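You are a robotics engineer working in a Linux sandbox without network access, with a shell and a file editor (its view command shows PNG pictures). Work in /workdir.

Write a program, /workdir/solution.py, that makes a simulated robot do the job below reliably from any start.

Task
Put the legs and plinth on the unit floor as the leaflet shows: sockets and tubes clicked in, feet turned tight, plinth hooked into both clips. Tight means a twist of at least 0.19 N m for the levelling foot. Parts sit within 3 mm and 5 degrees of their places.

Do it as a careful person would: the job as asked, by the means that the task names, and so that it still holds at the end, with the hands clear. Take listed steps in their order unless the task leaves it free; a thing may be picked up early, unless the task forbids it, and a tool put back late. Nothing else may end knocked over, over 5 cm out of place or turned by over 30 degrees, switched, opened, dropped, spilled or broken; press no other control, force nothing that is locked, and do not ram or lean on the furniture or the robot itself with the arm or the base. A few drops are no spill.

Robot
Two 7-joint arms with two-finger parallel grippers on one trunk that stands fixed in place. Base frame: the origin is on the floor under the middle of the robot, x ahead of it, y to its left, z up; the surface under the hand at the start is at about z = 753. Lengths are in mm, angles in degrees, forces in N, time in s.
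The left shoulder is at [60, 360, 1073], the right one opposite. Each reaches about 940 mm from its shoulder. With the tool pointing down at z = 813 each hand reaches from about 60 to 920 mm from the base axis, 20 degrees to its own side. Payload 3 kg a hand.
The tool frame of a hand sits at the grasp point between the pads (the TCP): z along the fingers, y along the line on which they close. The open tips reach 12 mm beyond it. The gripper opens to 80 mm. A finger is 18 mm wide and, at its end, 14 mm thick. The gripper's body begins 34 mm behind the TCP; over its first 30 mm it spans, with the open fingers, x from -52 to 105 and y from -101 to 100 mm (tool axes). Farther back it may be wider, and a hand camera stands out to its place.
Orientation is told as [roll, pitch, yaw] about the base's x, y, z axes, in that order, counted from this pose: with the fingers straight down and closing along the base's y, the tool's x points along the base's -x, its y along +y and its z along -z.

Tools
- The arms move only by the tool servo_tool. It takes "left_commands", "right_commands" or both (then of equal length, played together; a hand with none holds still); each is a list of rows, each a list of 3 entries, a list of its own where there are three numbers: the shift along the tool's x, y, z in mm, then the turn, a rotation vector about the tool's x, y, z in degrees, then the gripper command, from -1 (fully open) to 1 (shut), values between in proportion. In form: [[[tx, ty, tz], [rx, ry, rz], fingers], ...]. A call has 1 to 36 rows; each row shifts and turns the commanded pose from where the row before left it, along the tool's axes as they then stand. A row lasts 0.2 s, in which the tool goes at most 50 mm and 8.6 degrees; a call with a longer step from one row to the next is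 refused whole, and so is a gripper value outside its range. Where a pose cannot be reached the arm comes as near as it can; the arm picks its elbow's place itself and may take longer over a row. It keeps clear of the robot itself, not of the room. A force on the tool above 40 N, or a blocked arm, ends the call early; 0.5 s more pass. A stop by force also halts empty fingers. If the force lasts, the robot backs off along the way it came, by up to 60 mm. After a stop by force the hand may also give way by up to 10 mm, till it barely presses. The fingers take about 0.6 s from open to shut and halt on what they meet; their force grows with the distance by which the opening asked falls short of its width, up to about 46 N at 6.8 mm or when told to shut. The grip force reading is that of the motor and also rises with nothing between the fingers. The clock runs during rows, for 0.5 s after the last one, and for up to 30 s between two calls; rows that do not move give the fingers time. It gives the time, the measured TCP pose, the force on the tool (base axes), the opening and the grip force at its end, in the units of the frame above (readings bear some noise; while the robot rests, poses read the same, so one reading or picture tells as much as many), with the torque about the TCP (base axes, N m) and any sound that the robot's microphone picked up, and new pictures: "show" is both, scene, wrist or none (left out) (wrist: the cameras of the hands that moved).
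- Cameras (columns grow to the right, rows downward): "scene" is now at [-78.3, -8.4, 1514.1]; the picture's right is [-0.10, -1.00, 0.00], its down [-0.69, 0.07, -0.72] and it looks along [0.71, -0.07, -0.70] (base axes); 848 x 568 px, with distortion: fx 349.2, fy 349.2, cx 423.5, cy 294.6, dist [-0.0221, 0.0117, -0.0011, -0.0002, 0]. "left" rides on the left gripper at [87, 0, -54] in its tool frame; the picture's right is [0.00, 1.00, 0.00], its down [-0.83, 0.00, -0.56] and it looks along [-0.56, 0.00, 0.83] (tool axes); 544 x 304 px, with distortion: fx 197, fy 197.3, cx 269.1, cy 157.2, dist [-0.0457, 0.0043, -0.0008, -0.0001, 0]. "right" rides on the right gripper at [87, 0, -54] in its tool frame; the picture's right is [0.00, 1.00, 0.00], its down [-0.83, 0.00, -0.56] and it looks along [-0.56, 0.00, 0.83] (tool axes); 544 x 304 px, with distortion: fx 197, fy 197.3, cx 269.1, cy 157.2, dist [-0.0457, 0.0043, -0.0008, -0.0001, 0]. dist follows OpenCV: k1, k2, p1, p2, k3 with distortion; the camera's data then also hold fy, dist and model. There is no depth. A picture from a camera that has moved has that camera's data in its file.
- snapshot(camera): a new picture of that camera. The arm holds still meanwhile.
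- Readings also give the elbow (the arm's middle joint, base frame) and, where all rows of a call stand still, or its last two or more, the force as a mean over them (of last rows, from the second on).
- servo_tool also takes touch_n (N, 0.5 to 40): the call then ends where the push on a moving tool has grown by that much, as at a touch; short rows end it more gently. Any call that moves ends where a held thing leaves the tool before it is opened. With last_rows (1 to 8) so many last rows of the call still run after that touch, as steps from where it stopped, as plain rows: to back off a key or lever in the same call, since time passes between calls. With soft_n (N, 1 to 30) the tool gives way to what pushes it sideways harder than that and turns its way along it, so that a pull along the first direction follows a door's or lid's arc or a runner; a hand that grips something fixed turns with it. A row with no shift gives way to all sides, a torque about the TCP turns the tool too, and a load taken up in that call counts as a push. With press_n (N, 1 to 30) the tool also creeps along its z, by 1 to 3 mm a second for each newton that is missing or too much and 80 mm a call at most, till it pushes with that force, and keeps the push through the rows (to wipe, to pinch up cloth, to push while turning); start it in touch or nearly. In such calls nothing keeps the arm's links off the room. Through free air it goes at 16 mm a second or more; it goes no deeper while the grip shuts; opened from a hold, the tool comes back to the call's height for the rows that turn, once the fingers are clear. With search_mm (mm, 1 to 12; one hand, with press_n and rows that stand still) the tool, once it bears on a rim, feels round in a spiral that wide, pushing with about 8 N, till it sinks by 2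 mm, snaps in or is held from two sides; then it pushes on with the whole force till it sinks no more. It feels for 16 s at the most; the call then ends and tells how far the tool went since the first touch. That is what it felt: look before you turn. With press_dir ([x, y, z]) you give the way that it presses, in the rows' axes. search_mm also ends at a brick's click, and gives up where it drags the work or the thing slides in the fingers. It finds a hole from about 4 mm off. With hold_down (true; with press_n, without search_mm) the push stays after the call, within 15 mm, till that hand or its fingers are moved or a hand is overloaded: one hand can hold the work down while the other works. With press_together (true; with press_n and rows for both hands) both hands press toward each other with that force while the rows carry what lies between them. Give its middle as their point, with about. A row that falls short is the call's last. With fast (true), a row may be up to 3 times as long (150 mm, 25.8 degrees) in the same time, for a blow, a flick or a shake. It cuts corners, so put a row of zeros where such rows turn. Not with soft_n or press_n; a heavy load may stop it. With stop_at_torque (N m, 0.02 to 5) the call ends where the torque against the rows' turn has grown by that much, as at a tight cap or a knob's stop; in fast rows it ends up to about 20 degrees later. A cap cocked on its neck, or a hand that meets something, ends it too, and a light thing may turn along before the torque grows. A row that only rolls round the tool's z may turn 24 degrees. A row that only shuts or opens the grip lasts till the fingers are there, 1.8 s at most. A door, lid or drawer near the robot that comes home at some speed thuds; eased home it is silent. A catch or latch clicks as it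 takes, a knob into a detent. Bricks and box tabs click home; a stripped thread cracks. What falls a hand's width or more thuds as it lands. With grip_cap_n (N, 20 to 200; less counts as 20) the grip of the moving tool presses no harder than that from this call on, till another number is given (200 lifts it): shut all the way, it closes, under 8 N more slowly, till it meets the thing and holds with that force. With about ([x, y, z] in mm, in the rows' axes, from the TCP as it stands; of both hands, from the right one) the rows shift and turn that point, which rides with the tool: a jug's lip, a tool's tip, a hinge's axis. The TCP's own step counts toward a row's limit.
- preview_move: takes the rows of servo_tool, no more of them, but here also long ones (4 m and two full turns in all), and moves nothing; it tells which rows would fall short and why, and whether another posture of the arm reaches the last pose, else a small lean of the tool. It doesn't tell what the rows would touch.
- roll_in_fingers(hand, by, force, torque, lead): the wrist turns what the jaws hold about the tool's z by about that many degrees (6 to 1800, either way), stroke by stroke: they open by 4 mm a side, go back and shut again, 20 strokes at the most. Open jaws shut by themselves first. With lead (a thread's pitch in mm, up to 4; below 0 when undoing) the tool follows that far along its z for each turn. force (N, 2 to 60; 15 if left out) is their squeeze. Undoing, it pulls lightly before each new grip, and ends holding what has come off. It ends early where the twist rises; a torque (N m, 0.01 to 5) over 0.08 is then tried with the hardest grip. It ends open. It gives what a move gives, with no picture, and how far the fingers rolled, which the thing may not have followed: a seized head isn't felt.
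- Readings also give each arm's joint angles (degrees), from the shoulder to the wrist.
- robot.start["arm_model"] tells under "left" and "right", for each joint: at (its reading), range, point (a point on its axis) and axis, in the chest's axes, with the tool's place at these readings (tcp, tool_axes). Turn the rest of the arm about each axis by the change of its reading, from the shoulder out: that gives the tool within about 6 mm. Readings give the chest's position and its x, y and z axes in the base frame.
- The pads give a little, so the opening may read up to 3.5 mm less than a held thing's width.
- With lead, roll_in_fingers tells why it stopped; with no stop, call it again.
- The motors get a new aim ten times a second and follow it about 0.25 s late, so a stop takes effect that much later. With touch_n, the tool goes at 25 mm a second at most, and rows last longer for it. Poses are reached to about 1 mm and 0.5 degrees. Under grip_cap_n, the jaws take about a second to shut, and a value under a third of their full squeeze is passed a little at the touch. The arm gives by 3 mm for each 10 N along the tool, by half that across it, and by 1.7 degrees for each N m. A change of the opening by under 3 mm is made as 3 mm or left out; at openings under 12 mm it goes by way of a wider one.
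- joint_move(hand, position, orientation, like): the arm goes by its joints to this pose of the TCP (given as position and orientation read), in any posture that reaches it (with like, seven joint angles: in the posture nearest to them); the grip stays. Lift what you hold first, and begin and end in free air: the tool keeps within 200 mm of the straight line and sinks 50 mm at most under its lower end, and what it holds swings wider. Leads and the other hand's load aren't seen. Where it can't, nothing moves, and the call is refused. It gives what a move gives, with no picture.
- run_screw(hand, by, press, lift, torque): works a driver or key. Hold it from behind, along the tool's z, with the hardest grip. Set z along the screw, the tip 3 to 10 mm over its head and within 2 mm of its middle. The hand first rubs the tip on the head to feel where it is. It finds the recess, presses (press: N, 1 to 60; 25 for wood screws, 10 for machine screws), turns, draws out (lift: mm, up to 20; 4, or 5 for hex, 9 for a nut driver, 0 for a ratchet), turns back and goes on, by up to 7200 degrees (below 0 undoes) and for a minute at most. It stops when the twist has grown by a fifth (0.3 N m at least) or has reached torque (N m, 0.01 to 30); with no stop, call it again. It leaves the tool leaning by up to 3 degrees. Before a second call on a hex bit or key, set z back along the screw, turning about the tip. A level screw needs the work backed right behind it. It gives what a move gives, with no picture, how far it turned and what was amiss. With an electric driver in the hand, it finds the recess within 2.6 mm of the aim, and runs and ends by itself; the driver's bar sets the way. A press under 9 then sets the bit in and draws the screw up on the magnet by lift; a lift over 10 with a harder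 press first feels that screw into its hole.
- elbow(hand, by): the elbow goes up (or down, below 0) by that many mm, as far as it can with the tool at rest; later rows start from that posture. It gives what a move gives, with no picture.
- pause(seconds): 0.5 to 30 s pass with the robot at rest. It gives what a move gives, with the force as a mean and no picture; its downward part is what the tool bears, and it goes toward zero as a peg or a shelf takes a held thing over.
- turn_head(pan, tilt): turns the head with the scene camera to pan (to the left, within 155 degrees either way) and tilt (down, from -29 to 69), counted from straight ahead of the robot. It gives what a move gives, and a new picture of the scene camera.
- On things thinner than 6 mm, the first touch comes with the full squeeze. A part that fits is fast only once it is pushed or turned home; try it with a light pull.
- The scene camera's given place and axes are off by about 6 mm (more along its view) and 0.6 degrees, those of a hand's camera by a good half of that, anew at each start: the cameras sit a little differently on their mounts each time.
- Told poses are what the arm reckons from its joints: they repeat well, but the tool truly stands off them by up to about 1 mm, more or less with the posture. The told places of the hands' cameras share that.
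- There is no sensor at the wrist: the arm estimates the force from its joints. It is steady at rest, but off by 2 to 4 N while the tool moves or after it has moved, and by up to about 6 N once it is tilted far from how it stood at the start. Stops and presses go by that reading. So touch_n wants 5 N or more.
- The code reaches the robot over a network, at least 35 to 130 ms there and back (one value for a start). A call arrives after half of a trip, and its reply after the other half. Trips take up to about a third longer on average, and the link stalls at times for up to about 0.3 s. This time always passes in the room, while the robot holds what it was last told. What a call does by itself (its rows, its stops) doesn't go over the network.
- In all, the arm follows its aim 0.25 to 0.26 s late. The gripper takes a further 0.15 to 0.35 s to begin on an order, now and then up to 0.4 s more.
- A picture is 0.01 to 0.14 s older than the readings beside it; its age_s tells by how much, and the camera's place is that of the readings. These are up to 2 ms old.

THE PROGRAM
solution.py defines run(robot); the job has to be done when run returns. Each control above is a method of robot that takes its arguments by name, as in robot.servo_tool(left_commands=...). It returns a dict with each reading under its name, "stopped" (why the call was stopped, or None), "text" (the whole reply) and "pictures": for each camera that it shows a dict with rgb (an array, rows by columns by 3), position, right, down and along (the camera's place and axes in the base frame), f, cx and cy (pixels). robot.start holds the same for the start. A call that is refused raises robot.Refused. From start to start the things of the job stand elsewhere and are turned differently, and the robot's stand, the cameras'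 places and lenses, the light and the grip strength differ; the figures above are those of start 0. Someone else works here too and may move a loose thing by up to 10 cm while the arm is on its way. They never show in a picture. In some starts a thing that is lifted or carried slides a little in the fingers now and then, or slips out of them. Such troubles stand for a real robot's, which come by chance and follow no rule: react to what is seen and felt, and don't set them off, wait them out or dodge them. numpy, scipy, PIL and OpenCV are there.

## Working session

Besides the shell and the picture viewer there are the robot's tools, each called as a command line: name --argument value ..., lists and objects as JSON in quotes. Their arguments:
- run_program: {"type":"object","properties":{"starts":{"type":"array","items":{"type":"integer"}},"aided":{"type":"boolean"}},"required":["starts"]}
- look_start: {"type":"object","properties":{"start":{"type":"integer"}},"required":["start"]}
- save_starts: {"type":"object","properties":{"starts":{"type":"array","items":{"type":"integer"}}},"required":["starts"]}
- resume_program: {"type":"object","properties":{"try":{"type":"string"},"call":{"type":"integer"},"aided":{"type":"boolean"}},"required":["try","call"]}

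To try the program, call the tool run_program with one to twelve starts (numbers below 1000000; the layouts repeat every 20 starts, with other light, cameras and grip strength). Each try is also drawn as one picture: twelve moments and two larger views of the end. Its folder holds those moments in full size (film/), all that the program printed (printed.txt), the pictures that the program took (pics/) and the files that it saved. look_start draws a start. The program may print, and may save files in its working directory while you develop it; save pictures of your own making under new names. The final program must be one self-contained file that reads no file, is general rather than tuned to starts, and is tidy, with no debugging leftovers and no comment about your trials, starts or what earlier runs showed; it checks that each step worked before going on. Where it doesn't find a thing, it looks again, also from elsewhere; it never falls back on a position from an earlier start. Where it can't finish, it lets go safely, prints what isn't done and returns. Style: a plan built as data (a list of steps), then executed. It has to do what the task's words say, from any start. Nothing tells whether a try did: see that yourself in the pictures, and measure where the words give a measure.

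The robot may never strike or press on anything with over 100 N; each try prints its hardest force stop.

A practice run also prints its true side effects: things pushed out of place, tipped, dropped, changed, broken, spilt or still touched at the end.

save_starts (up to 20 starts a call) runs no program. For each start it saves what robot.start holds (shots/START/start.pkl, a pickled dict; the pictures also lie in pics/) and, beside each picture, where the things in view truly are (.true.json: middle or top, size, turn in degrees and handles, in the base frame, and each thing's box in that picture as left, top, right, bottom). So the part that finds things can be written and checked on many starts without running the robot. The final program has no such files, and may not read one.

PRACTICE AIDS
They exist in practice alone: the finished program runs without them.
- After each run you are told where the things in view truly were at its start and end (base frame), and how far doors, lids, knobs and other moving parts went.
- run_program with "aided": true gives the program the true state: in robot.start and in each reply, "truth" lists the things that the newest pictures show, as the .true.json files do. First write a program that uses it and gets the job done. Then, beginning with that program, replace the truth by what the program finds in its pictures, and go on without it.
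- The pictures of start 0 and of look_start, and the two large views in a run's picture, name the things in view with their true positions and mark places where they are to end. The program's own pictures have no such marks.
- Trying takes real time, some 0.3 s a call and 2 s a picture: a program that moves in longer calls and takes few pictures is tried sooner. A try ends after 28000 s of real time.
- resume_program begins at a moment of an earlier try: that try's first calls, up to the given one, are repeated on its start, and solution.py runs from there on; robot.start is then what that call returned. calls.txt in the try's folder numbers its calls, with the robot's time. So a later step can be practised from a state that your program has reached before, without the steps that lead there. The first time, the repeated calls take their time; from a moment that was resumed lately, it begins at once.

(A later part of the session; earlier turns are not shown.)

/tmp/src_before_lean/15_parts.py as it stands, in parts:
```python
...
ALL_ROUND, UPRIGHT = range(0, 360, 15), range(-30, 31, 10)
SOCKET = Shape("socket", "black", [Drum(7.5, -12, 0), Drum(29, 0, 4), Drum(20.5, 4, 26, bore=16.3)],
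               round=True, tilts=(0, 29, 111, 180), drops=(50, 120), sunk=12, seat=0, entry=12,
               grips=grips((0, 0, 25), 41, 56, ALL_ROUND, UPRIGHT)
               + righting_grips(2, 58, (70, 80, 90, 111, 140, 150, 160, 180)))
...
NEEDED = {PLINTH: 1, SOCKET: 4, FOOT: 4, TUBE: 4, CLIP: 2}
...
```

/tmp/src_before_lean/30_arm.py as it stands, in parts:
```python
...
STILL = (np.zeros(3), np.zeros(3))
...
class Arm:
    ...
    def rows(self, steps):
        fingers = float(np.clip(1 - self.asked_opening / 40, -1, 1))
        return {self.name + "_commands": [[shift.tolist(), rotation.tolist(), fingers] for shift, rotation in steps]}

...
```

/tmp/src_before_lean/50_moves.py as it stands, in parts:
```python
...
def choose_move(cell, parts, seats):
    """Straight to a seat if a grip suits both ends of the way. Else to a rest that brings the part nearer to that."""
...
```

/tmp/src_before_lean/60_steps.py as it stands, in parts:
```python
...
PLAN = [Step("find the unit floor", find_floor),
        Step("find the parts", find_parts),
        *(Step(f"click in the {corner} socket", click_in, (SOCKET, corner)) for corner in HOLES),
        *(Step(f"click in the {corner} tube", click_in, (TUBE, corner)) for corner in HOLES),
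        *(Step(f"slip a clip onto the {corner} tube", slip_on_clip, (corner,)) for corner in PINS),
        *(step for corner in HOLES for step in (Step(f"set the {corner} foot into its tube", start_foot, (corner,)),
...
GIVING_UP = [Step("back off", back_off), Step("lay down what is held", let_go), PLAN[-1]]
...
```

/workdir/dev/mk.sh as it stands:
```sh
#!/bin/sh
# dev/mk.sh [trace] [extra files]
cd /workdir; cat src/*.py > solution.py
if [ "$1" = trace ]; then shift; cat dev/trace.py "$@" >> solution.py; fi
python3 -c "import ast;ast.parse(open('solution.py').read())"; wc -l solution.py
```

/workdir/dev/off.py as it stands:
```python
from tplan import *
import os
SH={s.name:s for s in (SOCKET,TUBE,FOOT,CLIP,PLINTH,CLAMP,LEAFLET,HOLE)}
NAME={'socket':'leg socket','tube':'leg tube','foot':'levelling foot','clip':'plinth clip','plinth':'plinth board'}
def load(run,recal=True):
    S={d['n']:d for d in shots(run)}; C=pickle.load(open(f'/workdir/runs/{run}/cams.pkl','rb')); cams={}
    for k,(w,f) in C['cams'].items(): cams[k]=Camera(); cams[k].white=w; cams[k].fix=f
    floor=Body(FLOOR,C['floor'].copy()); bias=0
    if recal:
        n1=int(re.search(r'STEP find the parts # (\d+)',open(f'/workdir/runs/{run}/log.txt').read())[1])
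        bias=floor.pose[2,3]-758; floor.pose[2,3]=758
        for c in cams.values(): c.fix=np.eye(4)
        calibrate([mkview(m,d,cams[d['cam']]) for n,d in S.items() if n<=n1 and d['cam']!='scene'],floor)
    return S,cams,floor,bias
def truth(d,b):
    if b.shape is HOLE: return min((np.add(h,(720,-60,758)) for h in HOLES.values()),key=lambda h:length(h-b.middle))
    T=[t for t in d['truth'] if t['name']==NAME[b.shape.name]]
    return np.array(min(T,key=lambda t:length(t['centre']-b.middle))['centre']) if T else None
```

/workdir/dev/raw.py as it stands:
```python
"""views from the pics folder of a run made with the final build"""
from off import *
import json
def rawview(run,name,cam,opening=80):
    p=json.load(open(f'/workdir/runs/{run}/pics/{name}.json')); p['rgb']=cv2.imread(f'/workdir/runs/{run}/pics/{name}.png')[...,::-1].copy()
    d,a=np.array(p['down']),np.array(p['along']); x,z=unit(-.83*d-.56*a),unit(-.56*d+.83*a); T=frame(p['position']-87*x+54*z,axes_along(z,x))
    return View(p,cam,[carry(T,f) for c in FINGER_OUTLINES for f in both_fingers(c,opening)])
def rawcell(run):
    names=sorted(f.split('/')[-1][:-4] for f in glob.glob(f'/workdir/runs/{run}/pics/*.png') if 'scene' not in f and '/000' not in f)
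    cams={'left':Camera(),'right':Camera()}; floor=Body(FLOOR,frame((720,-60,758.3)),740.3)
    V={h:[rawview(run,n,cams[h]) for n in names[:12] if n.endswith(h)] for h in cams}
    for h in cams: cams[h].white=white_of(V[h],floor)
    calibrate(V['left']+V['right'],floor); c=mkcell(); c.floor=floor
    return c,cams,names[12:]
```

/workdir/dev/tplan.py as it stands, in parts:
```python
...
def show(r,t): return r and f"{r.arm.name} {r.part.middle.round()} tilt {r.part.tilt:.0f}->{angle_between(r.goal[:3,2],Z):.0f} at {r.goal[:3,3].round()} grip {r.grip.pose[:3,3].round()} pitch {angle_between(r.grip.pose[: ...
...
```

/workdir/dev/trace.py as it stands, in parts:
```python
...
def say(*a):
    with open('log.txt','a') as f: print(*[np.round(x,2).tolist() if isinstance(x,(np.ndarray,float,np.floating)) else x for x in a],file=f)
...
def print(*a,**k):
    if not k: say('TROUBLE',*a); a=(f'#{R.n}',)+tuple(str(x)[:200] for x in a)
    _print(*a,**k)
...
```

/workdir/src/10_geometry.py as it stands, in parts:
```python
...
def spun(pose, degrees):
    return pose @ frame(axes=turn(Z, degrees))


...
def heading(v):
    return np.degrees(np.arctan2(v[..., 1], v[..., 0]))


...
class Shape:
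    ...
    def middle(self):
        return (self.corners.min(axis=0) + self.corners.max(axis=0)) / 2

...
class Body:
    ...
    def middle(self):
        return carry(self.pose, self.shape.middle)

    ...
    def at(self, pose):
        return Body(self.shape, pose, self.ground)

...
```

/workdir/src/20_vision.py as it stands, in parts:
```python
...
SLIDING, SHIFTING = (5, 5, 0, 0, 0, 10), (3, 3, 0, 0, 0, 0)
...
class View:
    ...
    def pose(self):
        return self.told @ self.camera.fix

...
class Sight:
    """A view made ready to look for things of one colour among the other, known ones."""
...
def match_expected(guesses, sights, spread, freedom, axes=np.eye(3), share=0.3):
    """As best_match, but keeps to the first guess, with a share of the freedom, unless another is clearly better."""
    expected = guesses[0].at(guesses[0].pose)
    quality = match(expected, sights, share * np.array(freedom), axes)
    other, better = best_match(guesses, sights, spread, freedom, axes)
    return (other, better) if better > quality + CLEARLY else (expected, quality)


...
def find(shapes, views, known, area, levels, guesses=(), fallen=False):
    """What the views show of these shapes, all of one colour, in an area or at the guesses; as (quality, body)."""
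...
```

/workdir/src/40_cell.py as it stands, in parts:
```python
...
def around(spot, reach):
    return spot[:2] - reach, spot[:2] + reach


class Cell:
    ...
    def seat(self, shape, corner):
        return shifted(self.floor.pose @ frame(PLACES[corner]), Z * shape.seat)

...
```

```bash
cd /workdir/dev && cat > t702b.py <<'EOF'
from raw import *
run='024_start702'; c,cams,names=rawcell(run); c.loose=[b for b in c.loose if not(b.shape is SOCKET and b.middle[0]<620)]
V={n:rawview(run,n,cams[n[4:]],80 if 'left' in n else 76) for n in names[7:]}; N=list(V); spot=np.array([624,114,767.])
def d(b): return f'{b.middle.round(1)} tilt {b.tilt:.0f} head {heading(b.pose[:3,2]):.0f}'
for k in range(0,len(N),6):
    sv,cl,tk=[V[n] for n in N[k:k+3]],[V[n] for n in N[k+3:k+5]],V[N[k+5]]
    t=time.time(); f=find([SOCKET],sv,c.things,around(spot,220),c.levels,(),True); t1=time.time(); g=find([SOCKET],cl,c.things,around(spot,30),c.levels,[f[0][1].at(f[0][1].pose)],True)
    print(N[k],'survey',[(d(b),round(q,2)) for q,b in f],'| close',d(g[0][1]),round(g[0][0],2),f'{t1-t:.1f} {time.time()-t1:.1f}')
    b=g[0][1]; s,q2=match_expected([b.at(b.pose)],[Sight(tk,'black',c.things)],6,SLIDING); print('    take',d(s),round(q2,2))
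    c.loose.append(b); seat=c.seat(SOCKET,'front right'); t=time.time(); r=choose_move(c,[b],[spun(seat,a) for a in ALL_ROUND]); print('    ',show(r,time.time()-t)); c.loose.remove(b)
EOF
OMP_NUM_THREADS=1 python3 t702b.py
```

```text
104_left survey [('[623.4 114.4 767.6] tilt 151 head -89', np.float64(0.69))] | close [623.1 114.5 767.3] tilt 154 head -85 0.67 4.4 1.8
    take [625.4 111.6 767.3] tilt 154 head -85 0.77
     left [623. 114. 767.] tilt 154->111 at [699. -58. 787.] grip [-4.  0. -3.] pitch 140 twist [56, -5] spare [161, 117] 0.6s
133_left survey [('[623.3 114.5 767.3] tilt 150 head -91', np.float64(0.7))] | close [623.1 114.3 768.5] tilt 151 head -91 0.72 4.3 1.8
    take [625.9 111.2 768.5] tilt 151 head -87 0.7
     left [623. 114. 769.] tilt 151->111 at [699. -58. 787.] grip [-4.  0. -3.] pitch 140 twist [63, -5] spare [170, 117] 0.6s
162_left survey [('[623.4 114.1 767.2] tilt 150 head -91', np.float64(0.71))] | close [623.  114.5 768.7] tilt 152 head -90 0.72 4.4 1.9
    take [625.6 111.5 768.7] tilt 152 head -86 0.7
     left [623. 114. 769.] tilt 152->111 at [699. -58. 787.] grip [-4.  0. -3.] pitch 140 twist [62, -5] spare [168, 117] 0.6s
191_left survey [('[623.2 114.  767.6] tilt 150 head -91', np.float64(0.72))] | close [622.7 114.2 768.9] tilt 152 head -91 0.7 4.3 1.8
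    take [625.7 110.9 768.9] tilt 152 head -87 0.67
     left [623. 114. 769.] tilt 152->111 at [699. -58. 787.] grip [-4.  0. -3.] pitch 140 twist [63, -5] spare [170, 117] 0.7s
218_left survey [('[623.2 114.2 767.9] tilt 150 head -92', np.float64(0.69))] | close [623.2 114.4 768. ] tilt 151 head -90 0.71 4.3 1.9
    take [625.1 110.9 768. ] tilt 151 head -88 0.65
     left [623. 114. 768.] tilt 151->111 at [699. -58. 787.] grip [-4.  0. -3.] pitch 140 twist [62, -5] spare [170, 117] 0.6s
```

```bash
cd /workdir && cat > dev/drop.py <<'EOF'

# ---- dev only: open the fingers in the middle of a carry, to practise the recovery
DROP={'armed':False,'rng':None}
DROP_P={'socket':0.6,'tube':0.6,'foot':0.6,'clip':0.6,'plinth':0.0}
_send=Arm.send
def send(self,steps,**o):
    part=self.held
    if part and DROP['armed'] and not o and len(steps)>5:
        DROP['armed']=False; rng=DROP['rng']
        if rng.random()<DROP_P[part.shape.name]:
            k=int(rng.integers(0,max(1,len(steps)-4))); rows=self.rows(steps[:k+4]); key=list(rows)[0]
            for r in rows[key][k:]: r[2]=float(np.clip(1-(self.grip.width+14)/40,-1,1))
            self.cell.reading=self.robot.servo_tool(**rows); self.aim=self.pose
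            say('DROPPED',part.shape.name,'row',k,'of',len(steps),'at',self.pose[:3,3])
            return _send(self,[STILL]*3)
    return _send(self,steps,**o)
Arm.send=send
_attempt2=attempt
def attempt(cell,step):
    if DROP['rng'] is None: DROP['rng']=np.random.default_rng(int(abs(sum(cell.robot.start['left_position']))*10)+SEED)
    DROP['armed']=True
    try: ok=_attempt2(cell,step)
    except (KeyError,StopIteration) as e: say('SKIPPED',step.text); return True
    if not ok:
        print('FAILED',step.text)
        for s in GIVING_UP: _attempt2(cell,s)
        for part in cell.lost+([cell.in_work] if cell.in_work in cell.loose else []):
            if part in cell.loose: cell.loose.remove(part); cell.fixtures.append(part)
            else: NEEDED[part.shape]-=1
        cell.lost.clear()
    return True
PLAN[:]=[s for s in PLAN if s.action not in (tighten,aim_eye,hook_plinth)]
SEED=1
EOF
dev/mk.sh trace dev/drop.py
```

```text
1700 solution.py
```

run_program --starts '[1,2,3,4,5,6]' --aided true

```text
start 1: the program ran to its end; ended at 1005 s after 561 calls; force stops 0; side effects: none; picture: runs/026_start1/film.png
truly, at the start (base frame, mm): plinth clip middle [629.0, -373.0, 766.0], turned -119.0 degrees; plinth clip middle [736.0, -373.0, 766.0], turned -84.0 degrees; plinth board middle [725.0, -451.0, 807.0], turned -180.0 degrees; leg socket middle [600.0, 202.0, 765.0], turned -90.0 degrees; leg tube middle [600.0, -300.0, 785.0], turned -90.0 degrees; levelling foot middle [600.0, 292.0, 769.0], turned -90.0 degrees; leg socket middle [685.0, 202.0, 765.0], turned -90.0 degrees; leg tube middle [685.0, -300.0, 785.0], turned -90.0 degrees; levelling foot middle [685.0, 292.0, 769.0], turned -90.0 degrees; leg socket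 middle [770.0, 202.0, 765.0], turned -90.0 degrees; leg tube middle [770.0, -300.0, 785.0], turned -90.0 degrees; levelling foot middle [770.0, 292.0, 769.0], turned -90.0 degrees; leg socket middle [855.0, 202.0, 765.0], turned -90.0 degrees; leg tube middle [855.0, -300.0, 785.0], turned -90.0 degrees; levelling foot middle [855.0, 292.0, 769.0], turned -90.0 degrees
truly, at the end (base frame, mm): plinth clip middle [804.0, -153.0, 809.0], turned -70.0 degrees; plinth clip middle [736.0, -373.0, 766.0], turned -84.0 degrees; plinth board middle [725.0, -451.0, 807.0], turned -180.0 degrees; leg socket middle [792.0, -158.0, 765.0], turned 156.0 degrees; leg tube middle [595.0, -231.0, 759.0], turned 110.0 degrees; levelling foot middle [721.0, -184.0, 788.0], turned 60.0 degrees; leg socket middle [620.0, -158.0, 765.0], turned -119.0 degrees; leg tube middle [792.0, -157.0, 802.0], turned -83.0 degrees; levelling foot middle [792.0, -156.0, 847.0], turned -135.0 degrees; leg socket middle [620.0, 38.0, 765.0], turned -166.0 degrees; leg tube middle [620.0, -158.0, 801.0], turned -77.0 degrees; levelling foot middle [620.0, -157.0, 847.0], turned -127.0 degrees; leg socket middle [792.0, 38.0, 766.0], turned 137.0 degrees; leg tube middle [620.0, 37.0, 802.0], turned -60.0 degrees; levelling foot middle [620.0, 37.0, 847.0], turned -109.0 degrees
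#75 Trying to click in the front right socket: the socket slipped out of the right hand.
#107 Trying to click in the front right socket: the socket slipped out of the right hand.
#172 Trying to click in the back left socket: the socket slipped out of the left hand.
#198 Trying to click in the back left socket: the socket slipped out of the left hand.
#243 Trying to click in the front left socket: the socket slipped out of the left hand.
#290 Trying to click in the front right tube: the tube slipped out of the right hand.
#364 Trying to click in the front left tube: there is no way to take a tube to its place.
#367 Trying to click in the front left tube: there is no way to take a tube to its place.
#370 Trying to click in the front left tube: there is no way to take a tube to its place.
#371 Trying to click in the front left tube: there is no way to take a tube to its place.
#371 Trying to click in the front left tube: there is no way to take a tube to its place.
#371 Trying to click in the front left tube: there is no way to take a tube to its place.
#371 FAILED click in the front left tube
#384 Trying to slip a clip onto the front right tube: the clip slipped out of the right hand.
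#430 Trying to set the front right foot into its tube: the foot slipped out of the right hand.
#497 Trying to set the back right foot into its tube: the foot slipped out of the left hand.
#554 Trying to set the front left foot into its tube: there is no way to take a foot to its place.
#557 Trying to set the front left foot into its tube: there is no way to take a foot to its place.
#559 Trying to set the front left foot into its tube: there is no way to take a foot to its place.
#559 Trying to set the front left foot into its tube: there is no way to take a foot to its place.
#559 Trying to set the front left foot into its tube: there is no way to take a foot to its place.
#559 Trying to set the front left foot into its tube: there is no way to take a foot to its place.
#559 FAILED set the front left foot into its tube
#561 Done: sockets and tubes clicked in, feet tight, plinth hooked into both clips.

start 2: the program ran to its end; ended at 1281 s after 965 calls; force stops 0; side effects: none; picture: runs/026_start2/film.png
truly, at the start (base frame, mm): plinth clip middle [649.0, -372.0, 766.0], turned -87.0 degrees; plinth clip middle [784.0, -380.0, 766.0], turned -89.0 degrees; plinth board middle [725.0, -451.0, 807.0], turned -180.0 degrees; leg socket middle [600.0, 202.0, 765.0], turned -90.0 degrees; leg tube middle [600.0, -300.0, 785.0], turned -90.0 degrees; levelling foot middle [600.0, 292.0, 769.0], turned -90.0 degrees; leg socket middle [685.0, 202.0, 765.0], turned -90.0 degrees; leg tube middle [685.0, -300.0, 785.0], turned -90.0 degrees; levelling foot middle [685.0, 292.0, 769.0], turned -90.0 degrees; leg socket middle [770.0, 202.0, 765.0], turned -90.0 degrees; leg tube middle [770.0, -300.0, 785.0], turned -90.0 degrees; levelling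 foot middle [770.0, 292.0, 769.0], turned -90.0 degrees; leg socket middle [855.0, 202.0, 765.0], turned -90.0 degrees; leg tube middle [855.0, -300.0, 785.0], turned -90.0 degrees; levelling foot middle [855.0, 292.0, 769.0], turned -90.0 degrees
truly, at the end (base frame, mm): plinth clip middle [805.0, -154.0, 808.0], turned -70.0 degrees; plinth clip middle [784.0, -380.0, 766.0], turned -89.0 degrees; plinth board middle [725.0, -451.0, 807.0], turned -180.0 degrees; leg socket middle [792.0, -158.0, 765.0], turned -79.0 degrees; leg tube middle [641.0, -231.0, 759.0], turned -89.0 degrees; levelling foot middle [619.0, -158.0, 847.0], turned -133.0 degrees; leg socket middle [620.0, -158.0, 765.0], turned -121.0 degrees; leg tube middle [792.0, -158.0, 801.0], turned -74.0 degrees; levelling foot middle [619.0, 39.0, 847.0], turned -120.0 degrees; leg socket middle [620.0, 38.0, 765.0], turned -104.0 degrees; leg tube middle [619.0, -158.0, 802.0], turned 84.0 degrees; levelling foot middle [755.0, 87.0, 767.0], turned 175.0 degrees; leg socket middle [792.0, 38.0, 766.0], turned -105.0 degrees; leg tube middle [619.0, 39.0, 802.0], turned 96.0 degrees; levelling foot middle [855.0, 292.0, 769.0], turned -90.0 degrees
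#74 Trying to click in the front right socket: the socket slipped out of the right hand.
#270 Trying to click in the front right tube: the tube slipped out of the right hand.
#315 Trying to click in the back right tube: the tube slipped out of the right hand.
#378 Trying to click in the back left tube: the tube slipped out of the right hand.
#437 Trying to click in the front left tube: there is no way to take a tube to its place.
#439 Trying to click in the front left tube: there is no way to take a tube to its place.
#441 Trying to click in the front left tube: there is no way to take a tube to its place.
#442 Trying to click in the front left tube: there is no way to take a tube to its place.
#442 Trying to click in the front left tube: there is no way to take a tube to its place.
#442 Trying to click in the front left tube: there is no way to take a tube to its place.
#442 FAILED click in the front left tube
#453 Trying to slip a clip onto the front left tube: the right arm does not reach its aim.
#476 Trying to slip a clip onto the front left tube: the clip is no longer where it was.
#508 Trying to slip a clip onto the front right tube: the clip slipped out of the left hand.
#587 Trying to set the front right foot into its tube: there is no way to take a foot to its place.
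#630 Trying to set the front right foot into its tube: there is no way to take a foot to its place.
#672 Trying to set the front right foot into its tube: there is no way to take a foot to its place.
#713 Trying to set the front right foot into its tube: there is no way to take a foot to its place.
#754 Trying to set the front right foot into its tube: there is no way to take a foot to its place.
#795 Trying to set the front right foot into its tube: there is no way to take a foot to its place.
#795 FAILED set the front right foot into its tube
#826 Trying to set the back left foot into its tube: the foot slipped out of the left hand.
#850 Trying to set the back left foot into its tube: the foot slipped out of the left hand.
#875 Trying to set the back left foot into its tube: the foot slipped out of the left hand.
#961 Trying to take the hands clear: the foot slipped out of the left hand.
#965 Done: sockets and tubes clicked in, feet tight, plinth hooked into both clips.

start 3: the program ran to its end; ended at 933 s after 793 calls; force stops 0; side effects: none; picture: runs/026_start3/film.png
truly, at the start (base frame, mm): plinth clip middle [618.0, -391.0, 766.0], turned -75.0 degrees; plinth clip middle [747.0, -364.0, 766.0], turned -78.0 degrees; plinth board middle [725.0, -451.0, 807.0], turned -180.0 degrees; leg socket middle [600.0, 202.0, 765.0], turned -90.0 degrees; leg tube middle [600.0, -300.0, 785.0], turned -90.0 degrees; levelling foot middle [600.0, 292.0, 769.0], turned -90.0 degrees; leg socket middle [685.0, 202.0, 765.0], turned -90.0 degrees; leg tube middle [685.0, -300.0, 785.0], turned -90.0 degrees; levelling foot middle [685.0, 292.0, 769.0], turned -90.0 degrees; leg socket middle [770.0, 202.0, 765.0], turned -90.0 degrees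; leg tube middle [770.0, -300.0, 785.0], turned -90.0 degrees; levelling foot middle [770.0, 292.0, 769.0], turned -90.0 degrees; leg socket middle [855.0, 202.0, 765.0], turned -90.0 degrees; leg tube middle [855.0, -300.0, 785.0], turned -90.0 degrees; levelling foot middle [855.0, 292.0, 769.0], turned -90.0 degrees
truly, at the end (base frame, mm): plinth clip middle [618.0, -391.0, 766.0], turned -75.0 degrees; plinth clip middle [804.0, -153.0, 808.0], turned -70.0 degrees; plinth board middle [725.0, -451.0, 807.0], turned -180.0 degrees; leg socket middle [792.0, -158.0, 765.0], turned -122.0 degrees; leg tube middle [792.0, -158.0, 801.0], turned -79.0 degrees; levelling foot middle [620.0, -157.0, 847.0], turned -127.0 degrees; leg socket middle [620.0, -158.0, 765.0], turned -120.0 degrees; leg tube middle [620.0, -157.0, 801.0], turned -2.0 degrees; levelling foot middle [619.0, 39.0, 847.0], turned -103.0 degrees; leg socket middle [620.0, 38.0, 765.0], turned -57.0 degrees; leg tube middle [763.0, -239.0, 759.0], turned -96.0 degrees; levelling foot middle [767.0, 268.0, 775.0], turned -63.0 degrees; leg socket middle [915.0, 118.0, 760.0], turned -125.0 degrees; leg tube middle [619.0, 38.0, 802.0], turned -71.0 degrees; levelling foot middle [855.0, 292.0, 769.0], turned -90.0 degrees
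left socket: the socket slipped out of the left hand.
#213 Trying to click in the front left socket: there is no way to take a socket to its place.
#216 Trying to click in the front left socket: there is no way to take a socket to its place.
#218 Trying to click in the front left socket: there is no way to take a socket to its place.
#219 Trying to click in the front left socket: there is no way to take a socket to its place.
#220 Trying to click in the front left socket: there is no way to take a socket to its place.
#220 FAILED click in the front left socket
#249 Trying to click in the back right tube: the tube slipped out of the right hand.
#308 Trying to click in the back left tube: the tube slipped out of the right hand.
#343 Trying to click in the front left tube: there is no way to take a tube to its place.
#345 Trying to click in the front left tube: there is no way to take a tube to its place.
#347 Trying to click in the front left tube: there is no way to take a tube to its place.
#348 Trying to click in the front left tube: there is no way to take a tube to its place.
#348 Trying to click in the front left tube: there is no way to take a tube to its place.
#348 Trying to click in the front left tube: there is no way to take a tube to its place.
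#348 FAILED click in the front left tube
#359 Trying to slip a clip onto the front left tube: the clip slipped out of the right hand.
#411 Trying to slip a clip onto the front right tube: the clip slipped out of the right hand.
#487 Trying to set the front right foot into its tube: there is no way to take a foot to its place.
#530 Trying to set the front right foot into its tube: there is no way to take a foot to its place.
#573 Trying to set the front right foot into its tube: there is no way to take a foot to its place.
#614 Trying to set the front right foot into its tube: there is no way to take a foot to its place.
#654 Trying to set the front right foot into its tube: there is no way to take a foot to its place.
#694 Trying to set the front right foot into its tube: there is no way to take a foot to its place.
#694 FAILED set the front right foot into its tube
#706 Trying to set the back right foot into its tube: the foot slipped out of the left hand.
#748 Trying to set the back left foot into its tube: the foot slipped out of the left hand.
#790 Trying to take the hands clear: the foot slipped out of the left hand.
#793 Done: sockets and tubes clicked in, feet tight, plinth hooked into both clips.

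start 4: the program ran to its end; ended at 1226 s after 690 calls; force stops 0; side effects: none; picture: runs/026_start4/film.png
truly, at the start (base frame, mm): plinth clip middle [628.0, -374.0, 766.0], turned -121.0 degrees; plinth clip middle [813.0, -381.0, 766.0], turned -104.0 degrees; plinth board middle [725.0, -451.0, 807.0], turned -180.0 degrees; leg socket middle [600.0, 202.0, 765.0], turned -90.0 degrees; leg tube middle [600.0, -300.0, 785.0], turned -90.0 degrees; levelling foot middle [600.0, 292.0, 769.0], turned -90.0 degrees; leg socket middle [685.0, 202.0, 765.0], turned -90.0 degrees; leg tube middle [685.0, -300.0, 785.0], turned -90.0 degrees; levelling foot middle [685.0, 292.0, 769.0], turned -90.0 degrees; leg socket middle [770.0, 202.0, 765.0], turned -90.0 degrees; leg tube middle [770.0, -300.0, 785.0], turned -90.0 degrees; levelling foot middle [770.0, 292.0, 769.0], turned -90.0 degrees; leg socket middle [855.0, 202.0, 765.0], turned -90.0 degrees; leg tube middle [855.0, -300.0, 785.0], turned -90.0 degrees; levelling foot middle [855.0, 292.0, 769.0], turned -90.0 degrees
truly, at the end (base frame, mm): 
#161 Trying to click in the front right tube: the tube slipped out of the right hand.
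#205 Trying to click in the back right tube: the tube slipped out of the right hand.
#249 Trying to click in the back left tube: the tube slipped out of the right hand.
#332 Trying to click in the front left tube: the tube slipped out of the right hand.
#454 Trying to set the back right foot into its tube: the foot slipped out of the left hand.
#520 Trying to set the back left foot into its tube: the foot slipped out of the left hand.
#565 Trying to set the front left foot into its tube: the foot slipped out of the left hand.
#679 Trying to set the front left foot into its tube: there is no way to take a foot to its place.
#682 Trying to set the front left foot into its tube: there is no way to take a foot to its place.
#684 Trying to set the front left foot into its tube: there is no way to take a foot to its place.
#686 Trying to set the front left foot into its tube: there is no way to take a foot to its place.
#688 Trying to set the front left foot into its tube: there is no way to take a foot to its place.
#688 FAILED set the front left foot into its tube
#690 Done: sockets and tubes clicked in, feet tight, plinth hooked into both clips.

start 5: the program ran to its end; ended at 933 s after 539 calls; force stops 0; side effects: none; picture: runs/026_start5/film.png
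truly, at the start (base frame, mm): plinth clip middle [643.0, -395.0, 766.0], turned -90.0 degrees; plinth clip middle [765.0, -395.0, 766.0], turned -83.0 degrees; plinth board middle [725.0, -451.0, 807.0], turned -180.0 degrees; leg socket middle [600.0, 202.0, 765.0], turned -90.0 degrees; leg tube middle [600.0, -300.0, 785.0], turned -90.0 degrees; levelling foot middle [600.0, 292.0, 769.0], turned -90.0 degrees; leg socket middle [685.0, 202.0, 765.0], turned -90.0 degrees; leg tube middle [685.0, -300.0, 785.0], turned -90.0 degrees; levelling foot middle [685.0, 292.0, 769.0], turned -90.0 degrees; leg socket middle [770.0, 202.0, 765.0], turned -90.0 degrees; leg tube middle [770.0, -300.0, 785.0], turned -90.0 degrees; levelling foot middle [770.0, 292.0, 769.0], turned -90.0 degrees; leg socket middle [855.0, 202.0, 765.0], turned -90.0 degrees; leg tube middle [855.0, -300.0, 785.0], turned -90.0 degrees; levelling foot middle [855.0, 292.0, 769.0], turned -90.0 degrees
truly, at the end (base frame, mm): plinth clip middle [643.0, -395.0, 766.0], turned -90.0 degrees; plinth clip middle [803.0, -153.0, 809.0], turned -68.0 degrees; plinth board middle [725.0, -451.0, 807.0], turned -180.0 degrees; leg socket middle [792.0, -158.0, 765.0], turned -118.0 degrees; leg tube middle [792.0, -158.0, 802.0], turned -138.0 degrees; levelling foot middle [791.0, -158.0, 847.0], turned -132.0 degrees; leg socket middle [620.0, -158.0, 765.0], turned -121.0 degrees; leg tube middle [620.0, -158.0, 801.0], turned -164.0 degrees; levelling foot middle [620.0, -159.0, 847.0], turned -55.0 degrees; leg socket middle [620.0, 38.0, 765.0], turned -105.0 degrees; leg tube middle [746.0, -101.0, 777.0], turned -45.0 degrees; levelling foot middle [857.0, 124.0, 759.0], turned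 85.0 degrees; leg socket middle [792.0, 38.0, 765.0], turned -106.0 degrees; leg tube middle [620.0, 38.0, 802.0], turned -70.0 degrees; levelling foot middle [620.0, 38.0, 847.0], turned -113.0 degrees
#120 Trying to click in the back left socket: the socket slipped out of the left hand.
#165 Trying to click in the front left socket: the socket slipped out of the left hand.
#213 Trying to click in the front right tube: the tube slipped out of the right hand.
#259 Trying to click in the back right tube: the tube slipped out of the right hand.
#305 Trying to click in the back left tube: the tube slipped out of the right hand.
#344 Trying to click in the front left tube: there is no way to take a tube to its place.
#346 Trying to click in the front left tube: there is no way to take a tube to its place.
#348 Trying to click in the front left tube: there is no way to take a tube to its place.
#349 Trying to click in the front left tube: there is no way to take a tube to its place.
#349 Trying to click in the front left tube: there is no way to take a tube to its place.
#349 Trying to click in the front left tube: there is no way to take a tube to its place.
#349 FAILED click in the front left tube
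#379 Trying to slip a clip onto the front right tube: the clip slipped out of the left hand.
#447 Trying to set the back right foot into its tube: the foot slipped out of the left hand.
#496 Trying to set the back left foot into its tube: the foot slipped out of the left hand.
#533 Trying to set the front left foot into its tube: there is no way to take a foot to its place.
#536 Trying to set the front left foot into its tube: there is no way to take a foot to its place.
#537 Trying to set the front left foot into its tube: there is no way to take a foot to its place.
#537 Trying to set the front left foot into its tube: there is no way to take a foot to its place.
#537 Trying to set the front left foot into its tube: there is no way to take a foot to its place.
#537 Trying to set the front left foot into its tube: there is no way to take a foot to its place.
#537 FAILED set the front left foot into its tube
#539 Done: sockets and tubes clicked in, feet tight, plinth hooked into both clips.

start 6: the program ran to its end; ended at 2121 s after 1214 calls; force stops 0; side effects: none; picture: runs/026_start6/film.png
truly, at the start (base frame, mm): plinth clip middle [691.0, -381.0, 766.0], turned -87.0 degrees; plinth clip middle [781.0, -381.0, 766.0], turned -90.0 degrees; plinth board middle [725.0, -451.0, 807.0], turned -180.0 degrees; leg socket middle [600.0, 202.0, 765.0], turned -90.0 degrees; leg tube middle [600.0, -300.0, 785.0], turned -90.0 degrees; levelling foot middle [600.0, 292.0, 769.0], turned -90.0 degrees; leg socket middle [685.0, 202.0, 765.0], turned -90.0 degrees; leg tube middle [685.0, -300.0, 785.0], turned -90.0 degrees; levelling foot middle [685.0, 292.0, 769.0], turned -90.0 degrees; leg socket middle [770.0, 202.0, 765.0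], turned -90.0 degrees; leg tube middle [770.0, -300.0, 785.0], turned -90.0 degrees; levelling foot middle [770.0, 292.0, 769.0], turned -90.0 degrees; leg socket middle [855.0, 202.0, 765.0], turned -90.0 degrees; leg tube middle [855.0, -300.0, 785.0], turned -90.0 degrees; levelling foot middle [855.0, 292.0, 769.0], turned -90.0 degrees
truly, at the end (base frame, mm): plinth clip middle [804.0, 43.0, 808.0], turned -70.0 degrees; plinth clip middle [804.0, -158.0, 809.0], turned -85.0 degrees; plinth board middle [725.0, -451.0, 807.0], turned -180.0 degrees; leg socket middle [792.0, -158.0, 765.0], turned -59.0 degrees; leg tube middle [792.0, -159.0, 802.0], turned 163.0 degrees; levelling foot middle [719.0, 11.0, 777.0], turned -132.0 degrees; leg socket middle [620.0, -158.0, 765.0], turned -122.0 degrees; leg tube middle [621.0, -158.0, 802.0], turned -84.0 degrees; levelling foot middle [792.0, -159.0, 847.0], turned -140.0 degrees; leg socket middle [620.0, 38.0, 765.0], turned 47.0 degrees; leg tube middle [620.0, 38.0, 801.0], turned -162.0 degrees; levelling foot middle [621.0, -157.0, 847.0], turned -151.0 degrees; leg socket middle [792.0, 38.0, 765.0], turned -32.0 degrees; leg tube middle [792.0, 38.0, 801.0], turned -72.0 degrees; levelling foot middle [706.0, -62.0, 784.0], turned -55.0 degrees
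#75 Trying to click in the front right socket: the socket slipped out of the right hand.
#161 Trying to click in the back left socket: the socket slipped out of the left hand.
#228 Trying to click in the front left socket: the socket slipped out of the left hand.
#275 Trying to click in the front right tube: the tube slipped out of the right hand.
#338 Trying to click in the back left tube: the tube slipped out of the right hand.
#419 Trying to slip a clip onto the front left tube: the clip slipped out of the right hand.
#464 Trying to slip a clip onto the front right tube: the clip slipped out of the right hand.
#509 Trying to set the front right foot into its tube: the foot slipped out of the right hand.
#591 Trying to set the back left foot into its tube: the foot slipped out of the left hand.
#633 Trying to set the back left foot into its tube: the foot is no longer where it was.
#788 Trying to set the back left foot into its tube: no grip on the foot suits its place.
#928 Trying to set the back left foot into its tube: no grip on the foot suits its place.
#1068 Trying to set the back left foot into its tube: no grip on the foot suits its place.
#1208 Trying to set the back left foot into its tube: no grip on the foot suits its place.
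#1208 FAILED set the back left foot into its tube
#1211 Trying to set the front left foot into its tube: there is no way to take a foot to its place.
#1212 Trying to set the front left foot into its tube: there is no way to take a foot to its place.
#1213 Trying to set the front left foot into its tube: there is no way to take a foot to its place.
#1214 Trying to set the front left foot into its tube: there is no way to take a foot to its place.
#1214 Trying to set the front left foot into its tube: there is no way to take a foot to its place.
#1214 Trying to set the front left foot into its tube: there is no way to take a foot to its place.
#1214 FAILED set the front left foot into its tube
#1214 Done: sockets and tubes clicked in, feet tight, plinth hooked into both clips.
```

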